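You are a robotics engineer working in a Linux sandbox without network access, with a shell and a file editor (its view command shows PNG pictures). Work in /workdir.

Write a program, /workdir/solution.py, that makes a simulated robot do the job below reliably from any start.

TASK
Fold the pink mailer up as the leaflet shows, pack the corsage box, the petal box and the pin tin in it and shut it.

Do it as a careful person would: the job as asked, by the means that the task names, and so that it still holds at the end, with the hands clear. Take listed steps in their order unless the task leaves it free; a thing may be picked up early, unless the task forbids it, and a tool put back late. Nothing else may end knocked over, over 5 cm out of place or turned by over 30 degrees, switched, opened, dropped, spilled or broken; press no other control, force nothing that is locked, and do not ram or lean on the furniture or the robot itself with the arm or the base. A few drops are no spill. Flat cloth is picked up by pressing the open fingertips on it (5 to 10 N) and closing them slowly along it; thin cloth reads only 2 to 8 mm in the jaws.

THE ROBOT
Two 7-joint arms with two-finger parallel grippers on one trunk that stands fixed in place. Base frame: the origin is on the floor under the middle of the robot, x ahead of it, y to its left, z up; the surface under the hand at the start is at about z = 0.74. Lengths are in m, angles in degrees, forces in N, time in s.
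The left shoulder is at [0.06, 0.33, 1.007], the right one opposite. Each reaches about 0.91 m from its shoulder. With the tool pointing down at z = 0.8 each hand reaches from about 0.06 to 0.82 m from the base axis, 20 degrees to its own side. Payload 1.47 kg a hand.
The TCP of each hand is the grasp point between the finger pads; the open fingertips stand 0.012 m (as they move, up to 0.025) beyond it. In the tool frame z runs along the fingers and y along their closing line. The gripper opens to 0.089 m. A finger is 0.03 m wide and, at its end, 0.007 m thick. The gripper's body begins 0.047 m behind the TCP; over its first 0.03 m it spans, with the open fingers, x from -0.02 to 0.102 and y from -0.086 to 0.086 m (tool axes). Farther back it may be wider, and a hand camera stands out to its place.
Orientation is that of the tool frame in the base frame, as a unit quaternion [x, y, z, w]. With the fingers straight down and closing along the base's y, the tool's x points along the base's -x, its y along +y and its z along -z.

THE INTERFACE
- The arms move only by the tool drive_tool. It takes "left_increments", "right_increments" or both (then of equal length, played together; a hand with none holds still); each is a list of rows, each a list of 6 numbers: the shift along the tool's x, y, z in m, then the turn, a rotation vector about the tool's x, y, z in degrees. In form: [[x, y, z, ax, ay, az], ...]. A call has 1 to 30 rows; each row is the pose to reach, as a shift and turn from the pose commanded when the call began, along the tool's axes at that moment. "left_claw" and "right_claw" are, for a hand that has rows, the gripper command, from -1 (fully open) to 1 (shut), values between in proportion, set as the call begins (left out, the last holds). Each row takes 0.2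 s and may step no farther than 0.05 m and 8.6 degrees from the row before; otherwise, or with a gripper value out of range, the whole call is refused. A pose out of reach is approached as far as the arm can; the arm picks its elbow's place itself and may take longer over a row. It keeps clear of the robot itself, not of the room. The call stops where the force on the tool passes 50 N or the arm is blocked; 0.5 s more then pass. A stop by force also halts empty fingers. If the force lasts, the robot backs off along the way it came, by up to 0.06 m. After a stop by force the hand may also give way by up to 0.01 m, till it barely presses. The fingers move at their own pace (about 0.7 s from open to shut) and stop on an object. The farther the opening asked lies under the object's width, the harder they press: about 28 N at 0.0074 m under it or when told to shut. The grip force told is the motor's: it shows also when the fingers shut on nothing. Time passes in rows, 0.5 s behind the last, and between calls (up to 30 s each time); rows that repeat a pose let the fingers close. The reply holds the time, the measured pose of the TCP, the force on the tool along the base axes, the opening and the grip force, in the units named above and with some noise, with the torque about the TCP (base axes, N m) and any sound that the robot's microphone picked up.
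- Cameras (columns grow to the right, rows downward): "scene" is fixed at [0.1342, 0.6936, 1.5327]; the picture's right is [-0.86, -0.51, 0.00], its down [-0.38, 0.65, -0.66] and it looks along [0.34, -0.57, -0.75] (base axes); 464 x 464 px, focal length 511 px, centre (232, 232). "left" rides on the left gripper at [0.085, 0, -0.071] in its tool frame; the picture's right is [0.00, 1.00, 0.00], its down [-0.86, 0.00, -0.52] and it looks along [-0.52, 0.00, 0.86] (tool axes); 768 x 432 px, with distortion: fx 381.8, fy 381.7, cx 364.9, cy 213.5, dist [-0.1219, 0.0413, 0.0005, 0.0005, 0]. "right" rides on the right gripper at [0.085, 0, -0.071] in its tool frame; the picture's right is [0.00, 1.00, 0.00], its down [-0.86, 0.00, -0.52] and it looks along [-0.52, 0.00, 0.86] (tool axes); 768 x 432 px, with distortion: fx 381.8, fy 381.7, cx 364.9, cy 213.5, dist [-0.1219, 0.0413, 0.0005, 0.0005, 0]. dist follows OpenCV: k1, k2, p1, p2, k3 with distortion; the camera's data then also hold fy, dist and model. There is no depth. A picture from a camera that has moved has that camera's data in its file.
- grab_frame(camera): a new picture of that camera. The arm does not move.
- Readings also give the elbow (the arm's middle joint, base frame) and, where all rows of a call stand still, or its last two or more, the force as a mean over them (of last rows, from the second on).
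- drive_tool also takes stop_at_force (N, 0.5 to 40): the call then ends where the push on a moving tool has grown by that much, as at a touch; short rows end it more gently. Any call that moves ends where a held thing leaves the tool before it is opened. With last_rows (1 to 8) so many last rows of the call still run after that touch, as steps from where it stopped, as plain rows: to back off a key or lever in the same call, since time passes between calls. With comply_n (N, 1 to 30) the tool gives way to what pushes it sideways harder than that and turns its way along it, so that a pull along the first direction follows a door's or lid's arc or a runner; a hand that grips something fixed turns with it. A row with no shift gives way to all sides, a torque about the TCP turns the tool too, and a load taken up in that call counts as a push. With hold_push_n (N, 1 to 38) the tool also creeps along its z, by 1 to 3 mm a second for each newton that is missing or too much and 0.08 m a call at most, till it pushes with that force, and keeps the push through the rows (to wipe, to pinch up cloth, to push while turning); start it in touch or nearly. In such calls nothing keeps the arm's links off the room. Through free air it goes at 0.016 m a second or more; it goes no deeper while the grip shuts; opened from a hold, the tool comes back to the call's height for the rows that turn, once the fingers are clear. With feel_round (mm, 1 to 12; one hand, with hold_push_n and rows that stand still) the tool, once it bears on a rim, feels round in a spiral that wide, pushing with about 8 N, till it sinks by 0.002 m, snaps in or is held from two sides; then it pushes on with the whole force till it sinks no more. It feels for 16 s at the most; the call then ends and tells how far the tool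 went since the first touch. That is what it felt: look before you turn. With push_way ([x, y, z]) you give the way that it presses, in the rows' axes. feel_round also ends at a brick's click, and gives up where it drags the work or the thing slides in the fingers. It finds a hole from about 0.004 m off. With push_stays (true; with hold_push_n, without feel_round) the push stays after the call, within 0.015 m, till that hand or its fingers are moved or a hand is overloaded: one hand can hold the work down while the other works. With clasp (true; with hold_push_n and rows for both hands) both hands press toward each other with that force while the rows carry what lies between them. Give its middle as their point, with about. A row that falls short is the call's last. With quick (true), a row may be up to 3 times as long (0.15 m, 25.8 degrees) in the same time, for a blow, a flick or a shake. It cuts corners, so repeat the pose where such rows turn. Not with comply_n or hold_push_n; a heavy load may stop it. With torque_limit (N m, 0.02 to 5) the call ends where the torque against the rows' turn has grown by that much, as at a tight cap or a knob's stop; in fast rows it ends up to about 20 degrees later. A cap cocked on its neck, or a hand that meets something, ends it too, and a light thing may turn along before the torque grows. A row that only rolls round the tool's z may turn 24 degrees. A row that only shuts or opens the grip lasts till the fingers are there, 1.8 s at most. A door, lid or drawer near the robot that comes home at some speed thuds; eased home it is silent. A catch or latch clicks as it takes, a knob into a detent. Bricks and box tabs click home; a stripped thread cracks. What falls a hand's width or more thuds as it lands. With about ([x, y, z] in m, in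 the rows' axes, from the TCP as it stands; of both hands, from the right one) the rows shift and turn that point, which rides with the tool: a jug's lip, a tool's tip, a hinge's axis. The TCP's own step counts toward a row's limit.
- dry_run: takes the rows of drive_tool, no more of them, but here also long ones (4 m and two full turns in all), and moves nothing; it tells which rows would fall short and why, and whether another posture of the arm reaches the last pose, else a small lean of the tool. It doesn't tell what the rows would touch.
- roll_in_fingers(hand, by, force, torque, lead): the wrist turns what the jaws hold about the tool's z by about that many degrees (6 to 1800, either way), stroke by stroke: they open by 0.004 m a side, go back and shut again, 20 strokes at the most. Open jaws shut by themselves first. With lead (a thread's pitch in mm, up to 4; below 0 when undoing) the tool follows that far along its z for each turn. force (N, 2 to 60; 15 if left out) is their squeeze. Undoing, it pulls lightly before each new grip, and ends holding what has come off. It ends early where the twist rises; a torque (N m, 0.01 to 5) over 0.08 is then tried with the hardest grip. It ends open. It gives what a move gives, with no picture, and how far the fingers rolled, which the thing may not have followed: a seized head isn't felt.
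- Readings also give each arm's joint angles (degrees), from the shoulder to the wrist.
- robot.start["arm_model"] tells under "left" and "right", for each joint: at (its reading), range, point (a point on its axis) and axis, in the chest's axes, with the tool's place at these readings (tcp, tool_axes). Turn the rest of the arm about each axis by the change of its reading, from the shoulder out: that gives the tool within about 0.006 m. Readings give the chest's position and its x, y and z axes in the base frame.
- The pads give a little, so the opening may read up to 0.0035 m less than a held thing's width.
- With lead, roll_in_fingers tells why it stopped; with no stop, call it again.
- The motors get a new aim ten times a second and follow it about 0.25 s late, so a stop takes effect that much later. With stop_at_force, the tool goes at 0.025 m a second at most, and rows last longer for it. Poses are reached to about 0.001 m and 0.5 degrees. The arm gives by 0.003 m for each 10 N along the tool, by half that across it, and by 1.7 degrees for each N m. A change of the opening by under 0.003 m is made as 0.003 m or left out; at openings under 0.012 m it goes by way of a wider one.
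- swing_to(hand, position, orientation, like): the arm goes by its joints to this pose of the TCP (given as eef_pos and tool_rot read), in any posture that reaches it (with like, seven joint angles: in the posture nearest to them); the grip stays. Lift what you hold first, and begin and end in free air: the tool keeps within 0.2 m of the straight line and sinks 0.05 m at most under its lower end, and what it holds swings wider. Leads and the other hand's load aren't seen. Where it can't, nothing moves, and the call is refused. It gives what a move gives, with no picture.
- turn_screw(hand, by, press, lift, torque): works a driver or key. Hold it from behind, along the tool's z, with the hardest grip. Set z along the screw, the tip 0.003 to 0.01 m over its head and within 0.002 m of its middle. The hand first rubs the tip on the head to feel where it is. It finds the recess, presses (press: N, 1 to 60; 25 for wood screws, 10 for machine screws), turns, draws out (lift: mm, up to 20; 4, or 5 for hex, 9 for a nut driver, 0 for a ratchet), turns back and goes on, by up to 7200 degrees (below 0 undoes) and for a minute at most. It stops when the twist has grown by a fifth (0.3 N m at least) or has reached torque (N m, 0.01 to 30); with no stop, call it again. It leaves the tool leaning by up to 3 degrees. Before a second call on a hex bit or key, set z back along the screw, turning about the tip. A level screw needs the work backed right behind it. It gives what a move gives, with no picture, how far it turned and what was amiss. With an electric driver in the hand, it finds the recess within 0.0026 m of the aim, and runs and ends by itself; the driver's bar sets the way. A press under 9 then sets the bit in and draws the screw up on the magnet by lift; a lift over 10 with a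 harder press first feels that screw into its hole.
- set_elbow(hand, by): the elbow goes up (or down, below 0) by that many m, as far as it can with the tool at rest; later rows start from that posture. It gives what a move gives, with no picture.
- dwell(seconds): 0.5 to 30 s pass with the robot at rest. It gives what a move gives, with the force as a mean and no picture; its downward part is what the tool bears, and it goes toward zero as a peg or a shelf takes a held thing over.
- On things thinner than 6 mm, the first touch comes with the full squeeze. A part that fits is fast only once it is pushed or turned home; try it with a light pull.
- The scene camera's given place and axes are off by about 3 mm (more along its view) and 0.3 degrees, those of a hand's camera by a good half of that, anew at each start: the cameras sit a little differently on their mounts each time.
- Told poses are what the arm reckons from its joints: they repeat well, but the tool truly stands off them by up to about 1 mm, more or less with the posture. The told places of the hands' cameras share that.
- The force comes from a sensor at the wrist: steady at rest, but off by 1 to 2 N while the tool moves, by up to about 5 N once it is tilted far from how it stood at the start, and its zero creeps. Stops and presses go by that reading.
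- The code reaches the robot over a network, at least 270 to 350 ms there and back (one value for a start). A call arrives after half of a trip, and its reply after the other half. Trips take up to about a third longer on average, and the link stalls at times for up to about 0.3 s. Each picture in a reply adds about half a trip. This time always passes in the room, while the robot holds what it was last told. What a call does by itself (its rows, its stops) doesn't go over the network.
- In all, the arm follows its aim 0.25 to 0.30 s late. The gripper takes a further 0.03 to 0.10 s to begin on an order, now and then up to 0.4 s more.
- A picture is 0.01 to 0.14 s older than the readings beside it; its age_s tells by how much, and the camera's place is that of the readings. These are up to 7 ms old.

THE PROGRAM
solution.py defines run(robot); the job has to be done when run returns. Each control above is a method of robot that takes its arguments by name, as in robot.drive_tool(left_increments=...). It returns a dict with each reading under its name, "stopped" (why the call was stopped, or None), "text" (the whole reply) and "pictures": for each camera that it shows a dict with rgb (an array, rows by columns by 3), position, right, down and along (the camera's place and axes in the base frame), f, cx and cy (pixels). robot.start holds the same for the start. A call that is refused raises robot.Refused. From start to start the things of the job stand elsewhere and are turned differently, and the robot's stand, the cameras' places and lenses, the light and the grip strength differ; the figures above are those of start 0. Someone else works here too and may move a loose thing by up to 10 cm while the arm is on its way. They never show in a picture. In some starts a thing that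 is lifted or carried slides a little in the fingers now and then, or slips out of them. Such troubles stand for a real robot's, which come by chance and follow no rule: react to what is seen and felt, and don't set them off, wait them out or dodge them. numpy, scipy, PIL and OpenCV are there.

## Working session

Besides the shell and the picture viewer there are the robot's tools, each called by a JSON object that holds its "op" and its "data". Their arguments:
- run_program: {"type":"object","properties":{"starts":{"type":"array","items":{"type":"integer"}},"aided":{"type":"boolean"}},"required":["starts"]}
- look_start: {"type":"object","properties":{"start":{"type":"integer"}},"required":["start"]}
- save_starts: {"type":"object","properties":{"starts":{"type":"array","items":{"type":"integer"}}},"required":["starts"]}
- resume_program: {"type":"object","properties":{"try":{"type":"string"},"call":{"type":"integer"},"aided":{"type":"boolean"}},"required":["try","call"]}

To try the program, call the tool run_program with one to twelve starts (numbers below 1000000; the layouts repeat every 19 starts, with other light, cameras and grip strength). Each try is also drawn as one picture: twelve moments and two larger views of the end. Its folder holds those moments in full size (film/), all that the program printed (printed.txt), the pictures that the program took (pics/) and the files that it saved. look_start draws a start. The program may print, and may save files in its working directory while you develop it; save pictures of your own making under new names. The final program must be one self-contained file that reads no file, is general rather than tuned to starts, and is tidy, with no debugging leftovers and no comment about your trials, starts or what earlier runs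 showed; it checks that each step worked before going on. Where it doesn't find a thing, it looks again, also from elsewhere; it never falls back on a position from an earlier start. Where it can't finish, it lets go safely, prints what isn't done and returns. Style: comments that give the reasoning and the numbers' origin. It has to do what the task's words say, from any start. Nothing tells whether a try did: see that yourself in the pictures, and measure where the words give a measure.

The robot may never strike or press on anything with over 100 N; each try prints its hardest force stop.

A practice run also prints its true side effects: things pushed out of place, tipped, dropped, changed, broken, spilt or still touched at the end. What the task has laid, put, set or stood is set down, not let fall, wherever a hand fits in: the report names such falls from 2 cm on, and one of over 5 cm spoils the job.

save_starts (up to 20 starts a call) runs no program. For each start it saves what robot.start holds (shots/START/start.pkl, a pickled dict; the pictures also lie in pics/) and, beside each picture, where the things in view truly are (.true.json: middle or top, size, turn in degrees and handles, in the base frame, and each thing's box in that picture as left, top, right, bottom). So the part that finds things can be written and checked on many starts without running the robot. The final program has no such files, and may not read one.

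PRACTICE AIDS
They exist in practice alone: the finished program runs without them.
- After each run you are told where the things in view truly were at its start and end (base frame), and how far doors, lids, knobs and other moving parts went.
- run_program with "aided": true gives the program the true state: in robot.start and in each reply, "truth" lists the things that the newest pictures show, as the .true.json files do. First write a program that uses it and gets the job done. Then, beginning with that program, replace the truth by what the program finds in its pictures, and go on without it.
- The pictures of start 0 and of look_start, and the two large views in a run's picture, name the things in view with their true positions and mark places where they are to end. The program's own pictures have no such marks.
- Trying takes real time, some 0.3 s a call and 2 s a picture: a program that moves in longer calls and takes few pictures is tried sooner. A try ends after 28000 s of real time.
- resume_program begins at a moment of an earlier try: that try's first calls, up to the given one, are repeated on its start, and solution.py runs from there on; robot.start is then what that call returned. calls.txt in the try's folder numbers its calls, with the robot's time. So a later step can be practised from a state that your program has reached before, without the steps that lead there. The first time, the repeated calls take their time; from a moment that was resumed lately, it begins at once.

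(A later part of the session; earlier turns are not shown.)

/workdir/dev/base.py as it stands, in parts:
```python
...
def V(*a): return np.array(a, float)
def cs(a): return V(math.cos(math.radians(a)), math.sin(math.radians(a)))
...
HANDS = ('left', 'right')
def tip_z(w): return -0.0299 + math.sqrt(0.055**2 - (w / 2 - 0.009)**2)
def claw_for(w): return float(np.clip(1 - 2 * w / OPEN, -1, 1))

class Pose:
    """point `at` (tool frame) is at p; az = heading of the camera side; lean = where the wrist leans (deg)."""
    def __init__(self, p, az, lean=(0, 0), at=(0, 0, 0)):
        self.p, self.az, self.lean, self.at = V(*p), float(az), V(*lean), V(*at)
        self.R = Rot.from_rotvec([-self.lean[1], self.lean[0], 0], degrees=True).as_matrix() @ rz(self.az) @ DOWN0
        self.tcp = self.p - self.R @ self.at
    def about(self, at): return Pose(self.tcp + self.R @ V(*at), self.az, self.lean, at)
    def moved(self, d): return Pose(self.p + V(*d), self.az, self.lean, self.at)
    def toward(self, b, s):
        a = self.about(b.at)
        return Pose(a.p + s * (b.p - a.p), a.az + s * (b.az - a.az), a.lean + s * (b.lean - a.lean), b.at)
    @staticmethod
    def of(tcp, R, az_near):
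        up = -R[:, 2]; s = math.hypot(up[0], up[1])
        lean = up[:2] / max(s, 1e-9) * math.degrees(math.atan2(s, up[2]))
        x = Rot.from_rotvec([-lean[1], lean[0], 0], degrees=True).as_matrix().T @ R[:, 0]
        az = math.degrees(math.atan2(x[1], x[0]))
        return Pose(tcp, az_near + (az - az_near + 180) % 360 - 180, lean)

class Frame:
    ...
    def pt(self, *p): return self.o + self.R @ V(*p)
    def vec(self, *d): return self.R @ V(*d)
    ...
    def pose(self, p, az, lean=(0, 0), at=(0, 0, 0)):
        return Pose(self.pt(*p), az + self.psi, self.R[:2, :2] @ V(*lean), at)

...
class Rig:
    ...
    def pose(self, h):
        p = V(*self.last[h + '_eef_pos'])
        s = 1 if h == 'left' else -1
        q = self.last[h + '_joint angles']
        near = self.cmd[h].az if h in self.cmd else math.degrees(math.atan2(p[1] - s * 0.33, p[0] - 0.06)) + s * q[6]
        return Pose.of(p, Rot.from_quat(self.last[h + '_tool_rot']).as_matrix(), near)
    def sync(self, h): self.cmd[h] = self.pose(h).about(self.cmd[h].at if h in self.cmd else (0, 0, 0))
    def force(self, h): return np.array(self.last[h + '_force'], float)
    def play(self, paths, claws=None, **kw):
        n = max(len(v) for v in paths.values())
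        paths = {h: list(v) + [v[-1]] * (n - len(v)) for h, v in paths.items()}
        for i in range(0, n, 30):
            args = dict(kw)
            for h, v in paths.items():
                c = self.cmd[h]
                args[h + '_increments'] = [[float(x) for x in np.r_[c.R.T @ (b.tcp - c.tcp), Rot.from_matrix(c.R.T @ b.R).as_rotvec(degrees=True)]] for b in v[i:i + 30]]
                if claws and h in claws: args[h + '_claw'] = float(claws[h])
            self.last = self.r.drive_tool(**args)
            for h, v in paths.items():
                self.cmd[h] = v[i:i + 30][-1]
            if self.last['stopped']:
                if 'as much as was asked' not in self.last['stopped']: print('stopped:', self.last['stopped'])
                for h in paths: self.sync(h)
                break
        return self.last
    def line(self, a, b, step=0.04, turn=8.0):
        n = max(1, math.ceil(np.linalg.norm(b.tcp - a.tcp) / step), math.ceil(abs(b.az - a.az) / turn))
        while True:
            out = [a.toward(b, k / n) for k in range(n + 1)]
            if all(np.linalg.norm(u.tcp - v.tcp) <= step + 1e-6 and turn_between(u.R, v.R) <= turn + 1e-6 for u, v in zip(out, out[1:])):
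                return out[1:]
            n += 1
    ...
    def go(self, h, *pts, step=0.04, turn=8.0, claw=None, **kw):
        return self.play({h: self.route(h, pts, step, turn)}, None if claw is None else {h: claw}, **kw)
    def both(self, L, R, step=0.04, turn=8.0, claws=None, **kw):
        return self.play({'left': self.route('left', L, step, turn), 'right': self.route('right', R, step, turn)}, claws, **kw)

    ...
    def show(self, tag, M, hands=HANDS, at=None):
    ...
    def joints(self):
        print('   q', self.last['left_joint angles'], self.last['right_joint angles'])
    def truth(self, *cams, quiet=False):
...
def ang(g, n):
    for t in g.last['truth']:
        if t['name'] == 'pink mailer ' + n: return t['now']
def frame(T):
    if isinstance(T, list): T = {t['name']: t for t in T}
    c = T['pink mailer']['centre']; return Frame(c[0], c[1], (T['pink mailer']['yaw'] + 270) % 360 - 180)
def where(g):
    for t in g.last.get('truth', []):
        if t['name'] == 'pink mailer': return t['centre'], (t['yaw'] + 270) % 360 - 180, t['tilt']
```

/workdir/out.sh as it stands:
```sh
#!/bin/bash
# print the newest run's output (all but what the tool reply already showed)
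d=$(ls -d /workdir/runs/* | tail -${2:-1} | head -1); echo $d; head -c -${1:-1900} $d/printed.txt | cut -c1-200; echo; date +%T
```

{"op": "run_program", "data": {"starts": [0], "aided": true}}

```text
start 0: the program ran to its end; ended at 42 s after 19 calls; force stops 2, the hardest at 50 N; side effects: none; picture: runs/013_start0/film.png
truly, at the start (base frame, m): pink mailer middle [0.419, 0.2, 0.741], turned -79.0 degrees; corsage box middle [0.517, -0.177, 0.756], turned -90.0 degrees; pink mailer inside top [0.423, 0.201, 0.743], turned -79.0 degrees; petal box middle [0.432, -0.177, 0.755], turned -90.0 degrees; pin tin middle [0.347, -0.177, 0.754], turned -90.0 degrees; order board middle [0.432, -0.177, 0.743], turned -90.0 degrees; pink mailer front wall middle [0.328, 0.183, 0.741], turned to 0.0 degrees (shut 90.0, open 0.0); pink mailer back wall middle [0.511, 0.217, 0.741], turned to -0.0 degrees (shut 90.0, open 0.0); pink mailer left outer wall middle [0.394, 0.333, 0.741], turned to 0.0 degrees (shut 90.0, open 0.0); pink mailer left front ear middle [0.306, 0.309, 0.741], turned to -0.0 degrees (shut 90.0, open 0.0); pink mailer right outer wall middle [0.444, 0.067, 0.741], turned to 0.0 degrees (shut 90.0, open 0.0); pink mailer left back ear middle [0.486, 0.342, 0.741], turned to 0.0 degrees (shut 90.0, open 0.0); pink mailer left wall top middle [0.388, 0.367, 0.741], turned to 0.0 degrees (shut 90.0, open 0.0); pink mailer right front ear middle [0.352, 0.058, 0.741], turned to -0.0 degrees (shut 90.0, open 0.0); pink mailer right back ear middle [0.533, 0.092, 0.741], turned to 0.0 degrees (shut 90.0, open 0.0); pink mailer right wall top middle [0.45, 0.033, 0.741], turned to 0.0 degrees (shut 90.0, open 0.0)
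truly, at the end (base frame, m): pink mailer middle [0.398, 0.22, 0.742], turned -75.0 degrees; corsage box middle [0.517, -0.177, 0.756], turned -90.0 degrees; pink mailer inside top [0.401, 0.221, 0.743], turned -75.0 degrees; petal box middle [0.432, -0.177, 0.755], turned -90.0 degrees; pink mailer left inner wall middle [0.344, 0.417, 0.741], turned to 0.1 degrees (shut 90.0, open 0.0); pink mailer left wall top middle [0.353, 0.384, 0.742], turned to -0.1 degrees (shut 90.0, open 0.0); pink mailer left outer wall middle [0.362, 0.35, 0.742], turned to 0.0 degrees (shut 90.0, open 0.0); pink mailer left back ear middle [0.453, 0.366, 0.742], turned to 0.1 degrees (shut 90.0, open 0.0); pink mailer left front ear middle [0.276, 0.319, 0.742], turned to 0.0 degrees (shut 90.0, open 0.0); pink mailer left lid wing middle [0.546, 0.379, 0.742], turned to 0.0 degrees (shut 90.0, open 0.0); pink mailer back wall middle [0.488, 0.244, 0.741], turned to 0.0 degrees (shut 90.0, open 0.0); pink mailer front wall middle [0.308, 0.195, 0.742], turned to 0.1 degrees (shut 90.0, open 0.0); pink mailer lid middle [0.576, 0.268, 0.742], turned to 0.0 degrees (shut 90.0, open 0.0); order board middle [0.432, -0.177, 0.743], turned -90.0 degrees; pink mailer tuck flap middle [0.66, 0.291, 0.742], turned to 0.0 degrees (shut 90.0, open 0.0); pink mailer right back ear middle [0.519, 0.121, 0.742], turned to 0.1 degrees (shut 90.0, open 0.0)
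truly, parts that move: pink mailer front wall turns from 90 (shut) to 0 (open) degrees: 0 at the start, 0 to 0.1 on the way, 0.1 at the end; pink mailer back wall turns from 90 (shut) to 0 (open) degrees: -0 at the start, -0 to -0 on the way, 0 at the end; pink mailer left outer wall turns from 90 (shut) to 0 (open) degrees: 0 at the start, 0 to 0.1 on the way, 0 at the end; pink mailer left front ear turns from 90 (shut) to 0 (open) degrees: -0 at the start, -0 to -0 on the way, 0 at the end; pink mailer right outer wall turns from 90 (shut) to 0 (open) degrees: 0 at the start, 0 to 0 on the way, 0 at the end; pink mailer left back ear turns from 90 (shut) to 0 (open) degrees: 0 at the start, 0 to 0.1 on the way, 0.1 at the end; pink mailer left wall top turns from 90 (shut) to 0 (open) degrees: 0 at the start, -0.1 to 0 on the way, -0.1 at the end; pink mailer right front ear turns from 90 (shut) to 0 (open) degrees: -0 at the start, -0 to -0 on the way, 0 at the end
   T ([0.419, 0.2, 0.741], -79.0, 0) 
press      t=8.0 | l p=[-0.3 -0.1  2.3] e=[0. 0. 0.] F=[-3.1  2.   8. ] w=0.0 | 
drag 0 0.04 8 0.004 hand [ 0.6 39.1  0.3] blank [ 4. 23.  0.] 10.0 F [-0.5 -3.   7.6] z 2.6 w 0.0
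drag -0.04 0 8 0.004 hand [-37.1   1.6   0. ] blank [-21.  -1.   0.] 10.0 F [2.6 1.3 8.3] z 2.6 w 0.0
stopped: stopped in row 3 (left hand): the force on the tool passed its limit at 50 N (the readings are from after the stop); the commanded pose is now the measured one
drag 0.04 0 8 0.01 hand [5.6 0.  0.2] blank [2. 0. 0.] 10.0 F [-0.3 -0.7  2.1] z 2.8 w 0.0
drag 0 -0.04 4 0.004 hand [  0.1 -40.3  -0.3] blank [  3. -12.   0.] 11.0 F [-0.8  1.9  4.3] z 2.5 w 0.0
drag 0 0.04 4 0.002 hand [ 0.3 39.3  0.2] blank [ 3. 14.  0.] 10.0 F [-0.6 -1.7  3.1] z 2.7 w 0.0
stopped: stopped in row 4 (left hand): the force on the tool passed its limit at 50 N (the readings are from after the stop); the commanded pose is now the measured one
drag 0 -0.04 15 0.004 hand [ 0.7 -2.1 -0.1] blank [ 1. -2.  0.] 10.0 F [-0.7  0.   1.1] z 2.6 w 0.0
drag 0 0.04 0 0.004 hand [ 0.9 40.   0.2] blank [0. 1. 1.] 10.0 F [-0.2  0.1  0.2] z 2.8 w 0.0
drag 0 -0.04 0 0.01 hand [ -0.2 -40.7   0. ] blank [ 0.  0. -1.] 10.0 F [ 0.   0.  -0.1] z 2.8 w 0.0
edge push
touch      t=35.6 | l p=[ 86.3 204.4  -0.3] e=[0. 0. 0.] F=[ 0.2 -0.2  0.5] w=0.0 | 
drag -0.04 0 0 0.006 hand [-39.1  -0.1   1.4] blank [-5. -4.  1.] 12.0 F [ 1.1 -0.4  2.6] z 2.1 w 0.0
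drag -0.04 0 0 0.01 hand [-39.7  -0.8   0.6] blank [-8.  0.  0.] 15.0 F [ 2.1 -0.2  4.8] z 2.7 w 0.0
```

```bash
cd /workdir && ./out.sh
```

```text
/workdir/runs/013_start0

17:18:11
```

```bash
cd /workdir
grep -h -o '"foot_top_z": \[[0-9., ]*\]' shots/*/pics/000_scene.true.json | sort | uniq -c | sort -rn | head -3
python3 - <<'E'
import re
s=open('/workdir/dev/base.py').read()
s=s.replace('''    @staticmethod
    def of(''','''    def turned(self, axis, angle, point):
        Q = Rot.from_rotvec(np.asarray(axis, float) * angle, degrees=True).as_matrix()
        return Pose.of(point + Q @ (self.tcp - point), Q @ self.R, self.az + angle * axis[2]).about(self.at)
    def put(self, p, at): return Pose(p, self.az, self.lean, at)
    @staticmethod
    def of(''')
open('/workdir/dev/base.py','w').write(s)
E
cat > dev/e6.py <<'E'
TIP = (0, 0, tip_z(0))
EDGE = 0.207
def look(g):
    return frame(g.truth('scene', 'left'))
def stroke(g, M, N):
    d = N.pt(0.01, 0, 0) - M.pt(0.01, 0, 0); a = N.psi - M.psi
    k = min(1 / 0.62, 60 / max(abs(a), 1e-6), 0.15 / np.linalg.norm(d))
    d, a = d * k, a * k
    c = M.pt(0.01, 0, 0) - 0.19 * d
    def P(h, s, z):
        u = cs(a * (s - 0.5) + (90 if h == 'left' else -90))
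        return Pose(c + s * d + V(0.095 * u[0], 0.095 * u[1], z), 0, (0, 0), TIP)
    g.both([P('left', 0, 0.06), P('left', 0, 0.006)], [P('right', 0, 0.06), P('right', 0, 0.006)], claws={'left': 1, 'right': 1})
    n = math.ceil((np.linalg.norm(d) + math.radians(abs(a)) * 0.095) / 0.006)
    g.play({h: [P(h, 0, z) for z in (0.004, 0.002, 0, -0.0015, -0.0015)] + [P(h, i / n, -0.0015) for i in range(1, n + 1)] for h in HANDS})
    g.show('stroke', M); print('    asked', np.round(d * 1000), round(a, 1), where(g))
    g.both([g.cmd['left'].moved((0, 0, 0.06))], [g.cmd['right'].moved((0, 0, 0.06))])
def run(robot):
    g = Rig(robot)
    g.last = robot.set_elbow(hand='right', by=0.2)
    g.both([Pose((0.4, 0.25, 0.95), -90), Pose((0.4, 0.28, 0.93), 0)], [Pose((0.4, -0.1, 0.95), 90), Pose((0.4, 0.05, 0.93), 0)], claws={'left': 1, 'right': 1})
    N = Frame(EDGE + 0.1245 + 0.008, 0.2, 0)
    for i in range(4):
        M = look(g)
        if np.linalg.norm(M.o - N.o) < 0.008 and abs(M.psi) < 2.5: break
        stroke(g, M, N)
    # scoop
    Y = -0.06; w = 0.03; gam = 15
    over = 0.013
    F = Frame(EDGE - over + 0.1245, M.o[1], 0)
    hinge = F.pt(-0.0615, 0, 0.0015); ax = F.vec(0, 1, 0)
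    G = lambda th: F.pose((-0.0615, Y, 0.0535), 90, (0, -gam)).turned(ax, th - 90, hinge)
    def S(th, tt, s):
        c, sn = cs(th)
        E = F.pt(-0.0615 - 0.063 * c - 0.0015 * sn, Y, 0.0015 + 0.063 * sn - 0.0015 * c)
        return G(tt).put(E, (0, -w / 2, tip_z(w) - s))
    A = S(0, 52, 0.008)
    print('tool y', A.R[:, 1])
    HL = lambda x, z: Pose(M.pt(x, -0.03, z), -45, (10, 10), TIP)
    g.both([HL(-0.025, 0.06), HL(-0.025, 0.008)], [A.moved((0.05, -0.1, 0.1)), A.moved((0, 0, 0.06)), A.moved((0, 0, 0.02))], claws={'right': claw_for(w)}); g.show('A', F); g.joints()
    g.go('right', A, step=0.004, stop_at_force=4); g.show('A', F)
    g.truth('scene', 'right')
    g.go('left', HL(-0.025, -0.001), step=0.002); g.show('press', F)
    d = (M.o[0] - F.o[0]) / 0.6 + 0.008
    g.go('left', g.cmd['left'].moved((-d, 0, 0)), step=0.004); g.show('slid', F); print(where(g))
    for a in ((8, 46, 0.009), (16, 40, 0.012), (28, 40, 0.022), (40, 40, 0.035)):
        g.go('right', S(*a), step=0.003, turn=2); g.show('th%d' % a[0], F)
    g.play({'right': g.line(g.cmd['right'], G(40), 0.004) + [G(40)] * 3}, {'right': 1}); g.show('grasp', F)
    g.go('left', g.cmd['left'].moved((0, 0, 0.02)), Pose(M.pt(0.1, 0.22, 0.15), -90, (0, 20), TIP)); g.show('off', F, ['right']); print(where(g))
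    at = 40
    for th in (70, 90, 105, 115):
        g.go('right', *[G(t) for t in np.arange(at + 5, th + 0.1, 5)]); at = th
        g.show('th%d' % th, F, ['right']); print('    tq', g.last['right_torque'], where(g))
    for th in (105, 100, 95, 90):
        g.go('right', G(th), turn=5); g.show('th%d' % th, F, ['right']); print('    tq', g.last['right_torque'])
    g.joints()
    g.play({'right': [G(90)] * 4}, {'right': claw_for(0.04)}); g.show('open', F, ['right'])
    g.truth('scene', 'right', 'left')
    g.last = robot.dwell(seconds=5); g.show('later', F, [])
E
cat dev/base.py dev/e6.py > solution.py
```

```text
     19 "foot_top_z": [0.746, 0.766]
     19 "foot_top_z": [0.746, 0.764]
     19 "foot_top_z": [0.746, 0.763]
```

{"op": "run_program", "data": {"starts": [0], "aided": true}}

```text
start 0: the program ran to its end; ended at 77 s after 40 calls; force stops 0; side effects: mailer front is still touched; picture: runs/014_start0/film.png
truly, at the start (base frame, m): pink mailer middle [0.419, 0.2, 0.741], turned -79.0 degrees; corsage box middle [0.517, -0.177, 0.756], turned -90.0 degrees; pink mailer inside top [0.423, 0.201, 0.743], turned -79.0 degrees; petal box middle [0.432, -0.177, 0.755], turned -90.0 degrees; pin tin middle [0.347, -0.177, 0.754], turned -90.0 degrees; order board middle [0.432, -0.177, 0.743], turned -90.0 degrees; pink mailer front wall middle [0.328, 0.183, 0.741], turned to 0.0 degrees (shut 90.0, open 0.0); pink mailer back wall middle [0.511, 0.217, 0.741], turned to -0.0 degrees (shut 90.0, open 0.0); pink mailer left outer wall middle [0.394, 0.333, 0.741], turned to 0.0 degrees (shut 90.0, open 0.0); pink mailer left front ear middle [0.306, 0.309, 0.741], turned to -0.0 degrees (shut 90.0, open 0.0); pink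 mailer right outer wall middle [0.444, 0.067, 0.741], turned to 0.0 degrees (shut 90.0, open 0.0); pink mailer left back ear middle [0.486, 0.342, 0.741], turned to 0.0 degrees (shut 90.0, open 0.0); pink mailer left wall top middle [0.388, 0.367, 0.741], turned to 0.0 degrees (shut 90.0, open 0.0); pink mailer right front ear middle [0.352, 0.058, 0.741], turned to -0.0 degrees (shut 90.0, open 0.0); pink mailer right back ear middle [0.533, 0.092, 0.741], turned to 0.0 degrees (shut 90.0, open 0.0); pink mailer right wall top middle [0.45, 0.033, 0.741], turned to 0.0 degrees (shut 90.0, open 0.0)
truly, at the end (base frame, m): pink mailer middle [0.334, 0.2, 0.741], turned -89.0 degrees; pink mailer inside top [0.338, 0.2, 0.743], turned -89.0 degrees; pink mailer front wall middle [0.257, 0.198, 0.769], turned to 59.8 degrees (shut 90.0, open 0.0); pink mailer right front ear middle [0.26, 0.071, 0.768], turned to 0.0 degrees (shut 90.0, open 0.0); pink mailer right outer wall middle [0.336, 0.065, 0.742], turned to 0.2 degrees (shut 90.0, open 0.0); pink mailer right wall top middle [0.337, 0.03, 0.742], turned to 0.0 degrees (shut 90.0, open 0.0); pink mailer left front ear middle [0.256, 0.326, 0.768], turned to 0.0 degrees (shut 90.0, open 0.0); pink mailer back wall middle [0.428, 0.201, 0.741], turned to -0.0 degrees (shut 90.0, open 0.0); pink mailer right back ear middle [0.428, 0.073, 0.742], turned to 0.4 degrees (shut 90.0, open 0.0); pink mailer left back ear middle [0.424, 0.328, 0.742], turned to 0.1 degrees (shut 90.0, open 0.0); pink mailer left inner wall middle [0.331, 0.404, 0.741], turned to -0.0 degrees (shut 90.0, open 0.0); pink mailer left wall top middle [0.332, 0.369, 0.741], turned to 0.0 degrees (shut 90.0, open 0.0); pink mailer left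 outer wall middle [0.332, 0.334, 0.741], turned to -0.0 degrees (shut 90.0, open 0.0); pink mailer left lid wing middle [0.518, 0.318, 0.742], turned to 0.1 degrees (shut 90.0, open 0.0); pink mailer lid middle [0.519, 0.202, 0.741], turned to 0.0 degrees (shut 90.0, open 0.0); pink mailer right lid wing middle [0.522, 0.087, 0.742], turned to 0.4 degrees (shut 90.0, open 0.0)
truly, parts that move: pink mailer front wall turns from 90 (shut) to 0 (open) degrees: 0 at the start, 0 to 113.7 on the way, 59.8 at the end; pink mailer back wall turns from 90 (shut) to 0 (open) degrees: -0 at the start, -0.1 to -0 on the way, -0 at the end; pink mailer left outer wall turns from 90 (shut) to 0 (open) degrees: 0 at the start, 0 to 0.2 on the way, -0 at the end; pink mailer left front ear turns from 90 (shut) to 0 (open) degrees: -0 at the start, -0 to -0 on the way, 0 at the end; pink mailer right outer wall turns from 90 (shut) to 0 (open) degrees: 0 at the start, 0 to 0.5 on the way, 0.2 at the end; pink mailer left back ear turns from 90 (shut) to 0 (open) degrees: 0 at the start, 0 to 0.1 on the way, 0.1 at the end; pink mailer left wall top turns from 90 (shut) to 0 (open) degrees: 0 at the start, 0 to 0 on the way, 0 at the end; pink mailer right front ear turns from 90 (shut) to 0 (open) degrees: -0 at the start, -0 to -0 on the way, 0 at the end
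[-42.5 -31.6   3.1] e=[ 4.3 -1.2  4.1] F=[2.9 1.5 8.3] w=0.0 | r p=[-125.3  -60.3    7.9] e=[-1.2 -0.3 -0.9] F=[-2.9 -1.4 -1.6] w=30.4 | FW=4.7
th16       t=45.1 | l p=[-42.7 -31.6   3.1] e=[ 4.1 -1.2  4.1] F=[2.1 1.5 8.5] w=0.0 | r p=[-125.1  -60.4   16.7] e=[-2.7 -0.4 -0.7] F=[-4.7 -2.4 -2.4] w=30.8 | FW=11.2
th28       t=47.0 | l p=[-41.9 -31.6   3.2] e=[ 4.9 -1.2  4.2] F=[3.7 1.5 7.2] w=0.0 | r p=[-121.6  -61.1   28.3] e=[-3.8 -1.1 -1.5] F=[-6.5 -2.2 -2.8] w=31.3 | FW=17.7
th40       t=49.2 | l p=[-41.  -31.8   3.6] e=[ 5.8 -1.4  4.6] F=[5.  1.9 8.7] w=0.0 | r p=[-114.8  -60.5   39.9] e=[-4.1 -0.5 -1. ] F=[-6.8 -1.1 -2.1] w=31.3 | FW=27.5
grasp      t=51.5 | l p=[-40.7 -31.9   4. ] e=[ 6.1 -1.5  5. ] F=[5.2 1.5 9.7] w=0.0 | r p=[-101.4  -57.4   40. ] e=[-0.1  2.6  5.1] F=[-2.4  1.1  9.9] w=4.4 | FW=34.6
off        t=54.5 | r p=[-101.   -57.4   40.2] e=[0.3 2.6 5.3] F=[-2.   1.7  9.7] w=4.4 | FW=34.5
([0.332, 0.201, 0.742], 1.0, 0)
th70       t=56.6 | r p=[-77.  -56.4  60.4] e=[ 2.3  3.6 10. ] F=[-0.9 -0.8 16.9] w=5.5 | FW=60.6 RBE=0.5 ROW=0.5
    tq [-0.68, -0.75, 0.05] ([0.333, 0.2, 0.742], 0.0, 0)
th90       t=58.4 | r p=[-53.6 -56.4  67.5] e=[ 7.9  3.6 14. ] F=[ 5.  -2.5 20.2] w=4.8 | FW=82.5 RBE=0.5 ROW=0.5
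    tq [-0.23, -0.7, 0.29] ([0.333, 0.2, 0.741], 0.0, 0)
th105      t=59.9 | r p=[-37.2 -56.4  66.4] e=[10.8  3.6 14.7] F=[ 6.7  1.1 18.7] w=3.7 | FW=101.4 RBE=0.5 ROW=0.5
    tq [0.01, -0.39, 0.03] ([0.329, 0.199, 0.742], 0.0, 0)
th115      t=61.2 | r p=[-30.5 -57.   61.8] e=[ 9.   3.  13.2] F=[ 5.   1.4 17.3] w=3.2 | FW=113.7 RBE=0.5 ROW=0.5
    tq [0.21, -0.11, -0.1] ([0.322, 0.199, 0.741], 0.0, 0)
th105      t=62.9 | r p=[-40.9 -57.1  65.4] e=[ 7.1  2.9 13.7] F=[ 1.7 -3.7 21.6] w=2.8 | FW=104.7 RBE=0.5 ROW=0.5
    tq [0.33, 0.08, -0.06]
th100      t=64.0 | r p=[-46.3 -56.9  66.6] e=[ 6.2  3.1 13.9] F=[ 1.4 -3.1 21.8] w=2.8 | FW=99.7 RBE=0.4 ROW=0.5
    tq [-0.03, 0.01, -0.05]
th95       t=65.2 | r p=[-52.2 -57.1  67.2] e=[ 4.8  2.9 13.9] F=[ 0.4 -4.4 21.8] w=3.2 | FW=94.8 RBE=0.4 ROW=0.5
    tq [0.25, -0.02, 0.22]
th90       t=66.4 | r p=[-57.8 -56.9  67.2] e=[ 3.7  3.1 13.7] F=[-1.  -5.1 22.9] w=3.2 | FW=89.7 RBE=0.4 ROW=0.5
    tq [0.38, -0.05, 0.11]
   q [10.8, -6.6, -34.3, 132.4, 16.3, 62.1, -122.0] [-80.4, -19.2, 147.8, 129.6, 41.4, 23.7, -56.6]
open       t=69.2 | r p=[-57.7 -56.9  67.1] e=[ 3.8  3.1 13.6] F=[-0.2  0.  -0.1] w=40.0 | FW=59.8 RBE=0.4
   T ([0.334, 0.2, 0.742], -89.0, 0) FW=60
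later      t=76.7 | FW=59.8 RBE=0.4 RLW=0.4
```

```bash
cd /workdir && ./out.sh
```

```text
/workdir/runs/014_start0
   T ([0.419, 0.2, 0.741], -79.0, 0) 
stroke     t=19.0 | l p=[-57.  106.6   2.6] e=[ 2.9 -0.   4.1] F=[2.6 0.8 8.2] w=0.0 | r p=[-120.2  -72.     2.7] e=[ 4.3 -0.   4.2] F=[ 3.6 -3.3  9.6] w=0.0 | 
    asked [-128.   -3.    0.] -17.7 ([0.34, 0.2, 0.741], 3.0, 0)
   T ([0.339, 0.2, 0.741], -87.0, 0) 
stroke     t=25.7 | l p=[19.2 94.   2.3] e=[-0.4  0.1  3.8] F=[-5.2  1.8 12. ] w=0.0 | r p=[  4.  -94.2   2.8] e=[2.3 1.1 4.3] F=[ 2.5 -0.3  6.3] w=0.0 | 
    asked [ 1. -1.  0.] -4.8 ([0.34, 0.2, 0.741], 1.0, 0)
   T ([0.34, 0.2, 0.741], -89.0, 0) 
tool y [7.88010754e-01 1.79130747e-16 6.15661475e-01]
A          t=32.8 | l p=[ -3.  -29.8   7.8] e=[-0.   0.6 -0.2] F=[-0.5  0.   0.1] w=0.0 | r p=[-124.5  -59.9   19.6] e=[-0.   0.1 -0.4] F=[-0.1 -0.3  0.2] w=29.9 | 
   q [25.1, -2.7, 0.4, 158.0, 25.8, 32.2, -42.4] [-37.0, -35.3, 117.5, 138.5, -47.7, 8.1, 41.8]
A          t=35.0 | l p=[ -3.  -29.8   7.8] e=[-0.   0.6 -0.2] F=[-0.8  0.1  0.1] w=0.0 | r p=[-1.245e+02 -6.020e+01 -1.000e-01] e=[-0.  -0.2 -0.1] F=[ 0.  -0.2  0.3] w=29.9 | 
   T ([0.34, 0.2, 0.741], -89.0, 0) 
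press      t=38.0 | l p=[ -2.6 -30.5   2.7] e=[ 0.4 -0.1  3.7] F=[-4.   1.8 10.6] w=0.0 | r p=[-124.5  -60.3    0. ] e=[-0.  -0.3  0. ] F=[-0.2 -0.1  0.3] w=29.9 | 
slid       t=41.2 | l p=[-42.2 -31.5   3. ] e=[ 4.6 -1.1  4. ] F=[3.1 2.  8.9] w=0.0 | r p=[-124.4  -60.3    0. ] e=[ 0.1 -0.3  0. ] F=[-0.1  0.   0.1] w=29.9 | 
([0.319, 0.198, 0.741], 1.0, 0)
th8        t=43.3 | l p=[-42.5 -31.6   3.1] e=[ 4.3 -1.2  4.1] F=[2.9 1.5 8.3] w=0.0 | r p=[-125.3  -60.3    7.9] e=[-1.2 -0.3 -0.9] F=[-2.9 -1.4 -1.6] w=30.4 | FW=4.7
th16       t=45.1 | l p=[-42.7 -31.6   3.1] e=[ 4.1 -1.2  4.1] F=[2.1 1.5 8.5] w=0.0 | r p=[-125.1  -60.4   16.7] e=[-2.7 -0.4 -0.7] F=[-4.7 -2.4 -2.4] w=30.8 | FW=11.2
th28       t=47.0 | l p=[-41.9 -31.6   3.2] e=[ 4.9 -1.2  4.2] F=[3.7 1.5 7.2] w=0.0 | r p=[-121.6  -61.1   28.3] e=[-3.8 -1.1 -1.5] F=[-6.5 -2.2 -2.8] w=31.3 | FW=17.7
th40       t=49.2 | l p=[-41.  -31.8   3.6] e=[ 5.8 -1.4  4.6] F=[5.  1.9 8.7] w=0.0 | r p=[-114.8  -60.5   39.9] e=[-

17:24:52
```

```bash
cd /workdir && tail -8 runs/014_start0/calls.txt | cut -c1-150
cat > dev/e7.py <<'E'
TIP = (0, 0, tip_z(0))
def run(robot):
    g = Rig(robot)
    g.go('right', g.cmd['right'].moved((0, 0, 0.06)))
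    M = frame(g.truth('scene', 'right', 'left')); g.show('free', M, [])
    HL = lambda z: M.pose((0.02, 0.05, z), -90, (15, 25), TIP)
    AT = (0, 0.006, tip_z(0))
    def F(th, rho=0.055):
        c, s = cs(th)
        return M.pose((-0.0615 - rho * c - 0.0015 * s, -0.06, 0.0015 + rho * s - 0.0015 * c), 90, (-np.clip(150 - th, 0, 45), -20), AT)
    g.both([HL(0.08), HL(0.01)], [F(20).moved((-0.04, 0, 0.09)), F(20).moved((-0.02, 0, 0.01)), F(20)], claws={'left': 1, 'right': 1})
    g.go('left', HL(-0.002), step=0.003); g.show('press', M)
    g.truth('right')
    at = 20
    for th, hold in ((100, 0), (115, 0), (115, 10), (130, 0), (145, 0), (160, 0), (160, 10)):
        g.go('right', *[F(t) for t in np.arange(at + 5, th + 0.1, 5)]); g.show('th%d' % th, M, ['right'])
        if hold:
            g.last = robot.dwell(seconds=hold); g.show(' held', M, ['right'])
        at = max(20, th - 100)
        g.go('right', *[F(t) for t in np.arange(th - 10, at - 1, -10)]); g.show('  back', M, ['right'])
    g.last = robot.dwell(seconds=10); g.show('later', M, [])
E
cat dev/base.py dev/e7.py > solution.py
```

```text
33 64.0 s drive_tool
34 65.2 s drive_tool
35 66.4 s drive_tool
36 69.2 s drive_tool
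37 69.5 s grab_frame
38 70.1 s grab_frame
39 70.6 s grab_frame
40 76.7 s dwell
```

{"op": "resume_program", "data": {"try": "014_start0", "call": 36, "aided": true}}

```text
start 0: the program ran to its end; ended at 168 s after 24 calls; force stops 0; side effects: mailer is still touched; picture: runs/015_start0/film.png
truly, at the start (base frame, m): pink mailer middle [0.419, 0.2, 0.741], turned -79.0 degrees; corsage box middle [0.517, -0.177, 0.756], turned -90.0 degrees; pink mailer inside top [0.423, 0.201, 0.743], turned -79.0 degrees; petal box middle [0.432, -0.177, 0.755], turned -90.0 degrees; pin tin middle [0.347, -0.177, 0.754], turned -90.0 degrees; order board middle [0.432, -0.177, 0.743], turned -90.0 degrees; pink mailer front wall middle [0.328, 0.183, 0.741], turned to 0.0 degrees (shut 90.0, open 0.0); pink mailer back wall middle [0.511, 0.217, 0.741], turned to -0.0 degrees (shut 90.0, open 0.0); pink mailer left outer wall middle [0.394, 0.333, 0.741], turned to 0.0 degrees (shut 90.0, open 0.0); pink mailer left front ear middle [0.306, 0.309, 0.741], turned to -0.0 degrees (shut 90.0, open 0.0); pink mailer right outer wall middle [0.444, 0.067, 0.741], turned to 0.0 degrees (shut 90.0, open 0.0); pink mailer left back ear middle [0.486, 0.342, 0.741], turned to 0.0 degrees (shut 90.0, open 0.0); pink mailer left wall top middle [0.388, 0.367, 0.741], turned to 0.0 degrees (shut 90.0, open 0.0); pink mailer right front ear middle [0.352, 0.058, 0.741], turned to -0.0 degrees (shut 90.0, open 0.0); pink mailer right back ear middle [0.533, 0.092, 0.741], turned to 0.0 degrees (shut 90.0, open 0.0); pink mailer right wall top middle [0.45, 0.033, 0.741], turned to 0.0 degrees (shut 90.0, open 0.0)
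truly, at the end (base frame, m): pink mailer middle [0.337, 0.199, 0.741], turned -89.0 degrees; corsage box middle [0.517, -0.177, 0.756], turned -90.0 degrees; pink mailer inside top [0.341, 0.199, 0.743], turned -89.0 degrees; pink mailer right front ear middle [0.26, 0.071, 0.766], turned to 0.0 degrees (shut 90.0, open 0.0); pink mailer left outer wall middle [0.336, 0.334, 0.742], turned to 0.2 degrees (shut 90.0, open 0.0); pink mailer back wall middle [0.431, 0.2, 0.741], turned to 0.0 degrees (shut 90.0, open 0.0); pink mailer front wall middle [0.258, 0.199, 0.767], turned to 54.4 degrees (shut 90.0, open 0.0); pink mailer left back ear middle [0.428, 0.328, 0.742], turned to 0.1 degrees (shut 90.0, open 0.0); pink mailer left wall top middle [0.336, 0.369, 0.742], turned to -0.0 degrees (shut 90.0, open 0.0); pink mailer left front ear middle [0.257, 0.326, 0.766], turned to 0.0 degrees (shut 90.0, open 0.0); pink mailer right outer wall middle [0.339, 0.064, 0.742], turned to 0.2 degrees (shut 90.0, open 0.0); pink mailer left inner wall middle [0.335, 0.404, 0.742], turned to -0.0 degrees (shut 90.0, open 0.0); pink mailer right wall top middle [0.339, 0.03, 0.742], turned to -0.0 degrees (shut 90.0, open 0.0); pink mailer left lid wing middle [0.522, 0.317, 0.742], turned to 0.1 degrees (shut 90.0, open 0.0); pink mailer lid middle [0.522, 0.201, 0.742], turned to -0.0 degrees (shut 90.0, open 0.0); pink mailer right inner wall middle [0.339, -0.005, 0.742], turned to -0.0 degrees (shut 90.0, open 0.0)
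truly, parts that move: pink mailer front wall turns from 90 (shut) to 0 (open) degrees: 0 at the start, 0 to 113.7 on the way, 54.4 at the end; pink mailer back wall turns from 90 (shut) to 0 (open) degrees: -0 at the start, -0.1 to -0 on the way, 0 at the end; pink mailer left outer wall turns from 90 (shut) to 0 (open) degrees: 0 at the start, 0 to 0.3 on the way, 0.2 at the end; pink mailer left front ear turns from 90 (shut) to 0 (open) degrees: -0 at the start, -0 to -0 on the way, 0 at the end; pink mailer right outer wall turns from 90 (shut) to 0 (open) degrees: 0 at the start, 0 to 0.5 on the way, 0.2 at the end; pink mailer left back ear turns from 90 (shut) to 0 (open) degrees: 0 at the start, 0 to 0.1 on the way, 0.1 at the end; pink mailer left wall top turns from 90 (shut) to 0 (open) degrees: 0 at the start, 0 to 0 on the way, -0 at the end; pink mailer right front ear turns from 90 (shut) to 0 (open) degrees: -0 at the start, -0 to -0 on the way, 0 at the end
   T ([0.334, 0.199, 0.742], -89.0, 0) FW=58
free       t=70.5 | FW=58.0 RBE=0.4
press      t=76.9 | l p=[20.2 49.1  8.4] e=[ 0.2 -0.9 10.4] F=[-10.9   1.   31.1] w=0.0 | r p=[-141.3  -63.7   28.9] e=[-27.6  -3.7  10. ] F=[-0.  -0.1  0. ] w=0.0 | FW=57.9 RBE=0.4
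   T ([0.334, 0.199, 0.741], -89.0, 0) FW=58
th100      t=81.7 | r p=[-82.5 -63.2  67.8] e=[-29.1  -3.2  11.9] F=[-5.  -3.7  8.2] w=0.0 | FW=63.6
  back     t=84.3 | r p=[-140.2  -64.2   28.8] e=[-26.5  -4.2   9.9] F=[0.  0.1 0.3] w=0.0 | FW=57.8
th115      t=89.1 | r p=[-67.8 -63.4  63.1] e=[-28.1  -3.4  11.1] F=[-3.5 -3.1  4.7] w=0.0 | FW=62.8
  back     t=92.1 | r p=[-139.5  -63.9   33.5] e=[-27.5  -3.9  10.2] F=[-0.1  0.   0.3] w=0.0 | FW=55.1
th115      t=97.0 | r p=[-66.9 -62.8  61.8] e=[-27.3  -2.8   9.8] F=[-0.2  0.   0.2] w=0.0 | FW=55.1
 held      t=107.9 | r p=[-67.  -62.7  61.7] e=[-27.4  -2.7   9.7] F=[-0.1 -0.1  0. ] w=0.0 | FW=55.1
  back     t=110.8 | r p=[-139.3  -64.3   33.3] e=[-27.4  -4.3  10. ] F=[-0.2  0.2  0.2] w=0.0 | FW=54.8
th130      t=116.3 | r p=[-53.6 -62.9  54.7] e=[-26.3  -2.9  10.1] F=[0.  0.1 0. ] w=0.0 | FW=54.8
  back     t=119.7 | r p=[-137.   -63.7   37.4] e=[-27.1  -3.7   9.7] F=[ 0.1 -0.   0.1] w=0.0 | FW=54.5
th145      t=125.3 | r p=[-44.1 -63.8  43.6] e=[-26.8  -3.8   9.3] F=[0.  0.1 0. ] w=0.0 | FW=54.5 RBE=0.4
  back     t=127.8 | r p=[-72.2 -63.5  63.8] e=[29.3 -3.5 24.5] F=[ 0.1 -0.1  0.1] w=0.0 | FW=54.5
th160      t=133.5 | r p=[ 17.3 -62.3  39.4] e=[27.6 -2.3 17.6] F=[-0.1  0.1  0.1] w=0.0 | FW=54.5 RBE=0.4
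  back     t=137.5 | r p=[-61.6 -62.7  71.8] e=[28.7 -2.7 23.4] F=[-0.2  0.1  0.4] w=0.0 | FW=54.4
th160      t=142.4 | r p=[ 17.2 -62.1  39.8] e=[27.5 -2.1 18.1] F=[-0.2  0.2  0.2] w=0.0 | FW=54.4 RBE=0.4
 held      t=153.3 | r p=[ 17.1 -62.4  39.7] e=[27.4 -2.4 18. ] F=[-0.2  0.2  0.2] w=0.0 | FW=54.4 RBE=0.4
  back     t=157.4 | r p=[-51.7 -63.3  75.4] e=[38.6 -3.3 27. ] F=[-0.2 -0.1  0.1] w=0.0 | FW=54.4
later      t=168.3 | FW=54.4
```

```bash
cd /workdir && ./out.sh
```

```text
/workdir/runs/015_start0
   T ([0.334, 0.199, 0.742], -89.0, 0) FW=58
free       t=70.5 | FW=58.0 RBE=0.4

17:27:27
```

```bash
cd /workdir && python3 - <<'E'
s=open('/workdir/dev/base.py').read()
s=s.replace('''            self.last = self.r.drive_tool(**args)
''','''            self.last = self.r.drive_tool(**args)
            for l in self.last['text'].split('\\n'):
                if l.strip() and not l.startswith(('left_', 'right_', 'time', 'chest', 'truth', 'stopped')): print('   >>', l[:260])
''')
open('/workdir/dev/base.py','w').write(s)
E
sed -i 's/HL(-0.002), step/HL(0.003), step/; s/M.pose((0.02, 0.05, z), -90, (15, 25), TIP)/M.pose((0.03, 0.07, z), -90, (15, 25), TIP)/; s/HL(0.01)\]/HL(0.012)]/' dev/e7.py; cat dev/base.py dev/e7.py > solution.py
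```

```text
(no output)
```

{"op": "resume_program", "data": {"try": "014_start0", "call": 36, "aided": true}}

```text
start 0: the program ran to its end; ended at 168 s after 24 calls; force stops 0; side effects: mailer is still touched; picture: runs/016_start0/film.png
truly, at the start (base frame, m): pink mailer middle [0.419, 0.2, 0.741], turned -79.0 degrees; corsage box middle [0.517, -0.177, 0.756], turned -90.0 degrees; pink mailer inside top [0.423, 0.201, 0.743], turned -79.0 degrees; petal box middle [0.432, -0.177, 0.755], turned -90.0 degrees; pin tin middle [0.347, -0.177, 0.754], turned -90.0 degrees; order board middle [0.432, -0.177, 0.743], turned -90.0 degrees; pink mailer front wall middle [0.328, 0.183, 0.741], turned to 0.0 degrees (shut 90.0, open 0.0); pink mailer back wall middle [0.511, 0.217, 0.741], turned to -0.0 degrees (shut 90.0, open 0.0); pink mailer left outer wall middle [0.394, 0.333, 0.741], turned to 0.0 degrees (shut 90.0, open 0.0); pink mailer left front ear middle [0.306, 0.309, 0.741], turned to -0.0 degrees (shut 90.0, open 0.0); pink mailer right outer wall middle [0.444, 0.067, 0.741], turned to 0.0 degrees (shut 90.0, open 0.0); pink mailer left back ear middle [0.486, 0.342, 0.741], turned to 0.0 degrees (shut 90.0, open 0.0); pink mailer left wall top middle [0.388, 0.367, 0.741], turned to 0.0 degrees (shut 90.0, open 0.0); pink mailer right front ear middle [0.352, 0.058, 0.741], turned to -0.0 degrees (shut 90.0, open 0.0); pink mailer right back ear middle [0.533, 0.092, 0.741], turned to 0.0 degrees (shut 90.0, open 0.0); pink mailer right wall top middle [0.45, 0.033, 0.741], turned to 0.0 degrees (shut 90.0, open 0.0)
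truly, at the end (base frame, m): pink mailer middle [0.337, 0.2, 0.741], turned -89.0 degrees; corsage box middle [0.517, -0.177, 0.756], turned -90.0 degrees; pink mailer inside top [0.341, 0.2, 0.743], turned -89.0 degrees; pink mailer left outer wall middle [0.335, 0.335, 0.742], turned to 0.2 degrees (shut 90.0, open 0.0); pink mailer left back ear middle [0.427, 0.328, 0.742], turned to 0.1 degrees (shut 90.0, open 0.0); pink mailer right front ear middle [0.259, 0.071, 0.766], turned to 0.0 degrees (shut 90.0, open 0.0); pink mailer front wall middle [0.257, 0.199, 0.767], turned to 54.4 degrees (shut 90.0, open 0.0); pink mailer left wall top middle [0.335, 0.369, 0.742], turned to -0.0 degrees (shut 90.0, open 0.0); pink mailer back wall middle [0.43, 0.201, 0.741], turned to 0.0 degrees (shut 90.0, open 0.0); pink mailer left front ear middle [0.256, 0.326, 0.766], turned to 0.0 degrees (shut 90.0, open 0.0); pink mailer right outer wall middle [0.338, 0.065, 0.742], turned to 0.1 degrees (shut 90.0, open 0.0); pink mailer left inner wall middle [0.334, 0.404, 0.742], turned to -0.0 degrees (shut 90.0, open 0.0); pink mailer right wall top middle [0.339, 0.03, 0.742], turned to -0.0 degrees (shut 90.0, open 0.0); pink mailer left lid wing middle [0.521, 0.317, 0.742], turned to 0.1 degrees (shut 90.0, open 0.0); pink mailer lid middle [0.521, 0.202, 0.742], turned to -0.0 degrees (shut 90.0, open 0.0); pink mailer right inner wall middle [0.339, -0.005, 0.742], turned to -0.0 degrees (shut 90.0, open 0.0)
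truly, parts that move: pink mailer front wall turns from 90 (shut) to 0 (open) degrees: 0 at the start, 0 to 64.1 on the way, 54.4 at the end; pink mailer back wall turns from 90 (shut) to 0 (open) degrees: -0 at the start, -0 to -0 on the way, 0 at the end; pink mailer left outer wall turns from 90 (shut) to 0 (open) degrees: 0 at the start, 0 to 0.2 on the way, 0.2 at the end; pink mailer left front ear turns from 90 (shut) to 0 (open) degrees: -0 at the start, -0 to -0 on the way, 0 at the end; pink mailer right outer wall turns from 90 (shut) to 0 (open) degrees: 0 at the start, 0 to 0.2 on the way, 0.1 at the end; pink mailer left back ear turns from 90 (shut) to 0 (open) degrees: 0 at the start, 0 to 0.1 on the way, 0.1 at the end; pink mailer left wall top turns from 90 (shut) to 0 (open) degrees: 0 at the start, 0 to 0 on the way, -0 at the end; pink mailer right front ear turns from 90 (shut) to 0 (open) degrees: -0 at the start, -0 to -0 on the way, 0 at the end
1.2] e=[-26.7  -3.    9.2] F=[-0.2  0.1  0.3] w=0.0 | FW=58.0
   >> right joints allow a turn about the tool's z of: [210.0, -250.0]
  back     t=91.7 | r p=[-138.9  -64.3   33.8] e=[-26.9  -4.3  10.4] F=[0.  0.  0.2] w=0.0 | FW=55.3
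   >> right joints allow a turn about the tool's z of: [160.0, -230.0]
th115      t=96.5 | r p=[-67.2 -63.2  60.6] e=[-27.6  -3.2   8.6] F=[-0.1  0.1  0. ] w=0.0 | FW=55.3
 held      t=107.3 | r p=[-66.8 -63.2  60.8] e=[-27.1  -3.2   8.8] F=[-0.1  0.1  0.1] w=0.0 | FW=55.2
   >> right joints allow a turn about the tool's z of: [210.0, -250.0]
  back     t=110.3 | r p=[-139.3  -64.2   33.4] e=[-27.4  -4.2  10. ] F=[-0.  -0.2 -0.3] w=0.0 | FW=54.4
   >> right joints allow a turn about the tool's z of: [250.0, -200.0]
th130      t=115.6 | r p=[-54.9 -62.8  54.1] e=[-27.6  -2.8   9.5] F=[-0.1 -0.4 -0.1] w=0.0 | FW=54.4
   >> right joints allow a turn about the tool's z of: [210.0, -250.0]
  back     t=118.9 | r p=[-137.1  -64.    37.1] e=[-27.2  -4.    9.4] F=[-0.4 -0.1  0.2] w=0.0 | FW=54.4
   >> right joints allow a turn about the tool's z of: [250.0, -130.0]
th145      t=124.6 | r p=[-44.2 -63.5  44. ] e=[-26.9  -3.5   9.7] F=[-0.1  0.2  0.3] w=0.0 | FW=54.4
   >> right hand out of reach, approached as far as the arm can: row 8 (row 8: the arm would meet the robot's body; short by 0.004 m and 3.0 degrees)
   >> right joints allow a turn about the tool's z of: [0.0, -240.0]
  back     t=127.2 | r p=[-72.7 -62.7  63.6] e=[28.8 -2.7 24.2] F=[-0.6  0.4 -0.2] w=0.0 | FW=54.4
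   >> right joints allow a turn about the tool's z of: [260.0, -110.0]
th160      t=132.8 | r p=[ 18.  -62.6  40.1] e=[28.3 -2.6 18.4] F=[-0.1  0.   0.2] w=0.0 | FW=54.4 RBE=0.4
   >> right joints allow a turn about the tool's z of: [0.0, -240.0]
  back     t=136.8 | r p=[-60.8 -62.8  71.8] e=[29.5 -2.8 23.4] F=[0.  0.  0.2] w=0.0 | FW=54.4
   >> right joints allow a turn about the tool's z of: [260.0, -110.0]
th160      t=141.7 | r p=[ 17.8 -62.4  40.3] e=[28.1 -2.4 18.6] F=[-0.2  0.1  0.6] w=0.0 | FW=54.4 RBE=0.4
 held      t=152.6 | r p=[ 17.6 -62.7  40.2] e=[27.9 -2.7 18.5] F=[-0.2  0.   0.4] w=0.0 | FW=54.4 RBE=0.4
   >> right hand out of reach, approached as far as the arm can: row 14 (row 14: the arm would meet the robot's body; short by 0.01 m and 0.0 degrees)
   >> right joints allow a turn about the tool's z of: [0.0, -240.0]
  back     t=156.6 | r p=[-51.5 -62.8  75.6] e=[38.8 -2.8 27.2] F=[-0.3 -0.1  0.5] w=0.0 | FW=54.4
later      t=167.5 | FW=54.4
```

```bash
cd /workdir && ./out.sh
```

```text
/workdir/runs/016_start0
   >> right joints allow a turn about the tool's z of: [240.0, -140.0]
   T ([0.334, 0.199, 0.742], -89.0, 0) FW=58
free       t=70.5 | FW=58.0 RBE=0.4 RLW=0.4
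   >> right hand out of reach, approached as far as the arm can: row 9 (row 9: the arm would meet the robot's body; short by 0.014 m and 0.0 degrees)
   >> left joints allow a turn about the tool's z of: [50.0, -300.0]
   >> right joints allow a turn about the tool's z of: [210.0, -250.0]
   >> left joints allow a turn about the tool's z of: [50.0, -320.0]
press      t=76.7 | l p=[30.1 69.1  8.6] e=[ 0.1 -0.9  5.6] F=[-6.7  0.4 17.6] w=0.0 | r p=[-140.9  -63.9   29.2] e=[-27.2  -3.9  10.3] F=[-0.1  0.1  0. ] w=0.0 | FW=57.9 RBE=0.4
   T ([0.334, 0.199, 0.741], -89.0, 0) FW=58
   >> right joints allow a turn about the tool's z of: [110.0, -240.0]
th100      t=81.5 | r p=[-82.4 -63.2  68. ] e=[-29.   -3.2  12.1] F=[-4.5 -2.7  6.9] w=0.0 | FW=64.1
   >> right joints allow a turn about the tool's z of: [210.0, -250.0]
  back     t=84.0 | r p=[-140.4  -63.9   28.8] e=[-26.7  -3.9   9.9] F=[-0.2  0.1  0. ] w=0.0 | FW=57.9
   >> right joints allow a turn about the tool's z of: [160.0, -230.0]
th115      t=88.8 | r p=[-66.3 -63.   61.2] e=[-26.7  -3.    9.2] F=[-0.2  0.1  0.3] w=0.0 | FW=58.0
   >> right joints allow a turn about the tool's z of: [210.0, -250.0]
  back     t=91.7 | r p=[-138.9  -64.3   33.8] e=[-26.9  -4.3  10.4] F=[0.  0.  0.2] w=0.0 | FW=55.3
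   >> right joints allow a turn about the tool's z of: [160.0, -230.0]
th115      t=96.5 | r p=[-67.2 -63.2  60.6] e=[-27.6  -3.2   8.6] F=[-0.1  0.1  0. ] w=0.0 | FW=55.3
 held      t=107.3 | r p=[-66.8 -63.2  60.8] e=[-27.1  -3.2   8.8] F=[-0.1  0.1  0.1] w=0.0 | FW=55.2
   >> right joints allow a turn about the tool's z of: [210.0, -250.0]
  back     t=110.3 | 

17:29:17
```

```bash
cd /workdir
python3 - <<'E'
s=open('/workdir/dev/base.py').read()
s=s.replace('''if l.strip() and not l.startswith(('left_', 'right_', 'time', 'chest', 'truth', 'stopped')): print''','''if l.strip() and 'joints allow' not in l and not l.startswith(('left_', 'right_', 'time', 'chest', 'truth', 'stopped')): print''')
s=s.replace('''            if self.last['stopped']:
                if 'as much as was asked' not in self.last['stopped']: print''','''            if self.last['stopped'] or 'out of reach' in self.last['text']:
                if self.last['stopped'] and 'as much as was asked' not in self.last['stopped']: print''')
open('/workdir/dev/base.py','w').write(s)
E
cat > dev/e7.py <<'E'
TIP = (0, 0, tip_z(0))
def run(robot):
    g = Rig(robot)
    g.go('right', g.cmd['right'].moved((0, 0, 0.06))); g.show('up', Frame(0.334, 0.2, 0), ['right'])
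    M = frame(g.truth('scene', 'right', 'left')); g.show('free', M, [])
    HL = lambda z: M.pose((0.03, 0.07, z), -90, (15, 25), TIP)
    AT = (0, 0.006, tip_z(0))
    def F(th, rho=0.05):
        c, s = cs(th)
        return M.pose((-0.0615 - rho * c - 0.0015 * s, -0.075, 0.0015 + rho * s - 0.0015 * c), 90, (-np.clip(150 - th, 0, 28), -20), AT)
    g.both([HL(0.08), HL(0.012)], [F(30).moved((-0.02, 0, 0.07)), F(30).moved((-0.02, 0, 0.01)), F(30)], claws={'left': 1, 'right': 1})
    g.go('left', HL(0.004), step=0.003); g.show('press', M); g.joints()
    g.truth('right')
    at = 30
    for th, hold in ((100, 0), (115, 0), (115, 10), (130, 0), (145, 0), (160, 0), (160, 10)):
        g.go('right', *[F(t) for t in np.arange(at + 5, th + 0.1, 5)]); g.show('th%d' % th, M, ['right'])
        if hold:
            g.last = robot.dwell(seconds=hold); g.show(' held', M, ['right'])
        at = max(30, th - 90)
        g.go('right', *[F(t) for t in np.arange(th - 10, at - 1, -10)]); print('    back', ang(g, 'front wall'), g.force('right'))
    g.last = robot.dwell(seconds=10); g.show('later', M, [])
E
cat dev/base.py dev/e7.py > solution.py
```

```text
(no output)
```

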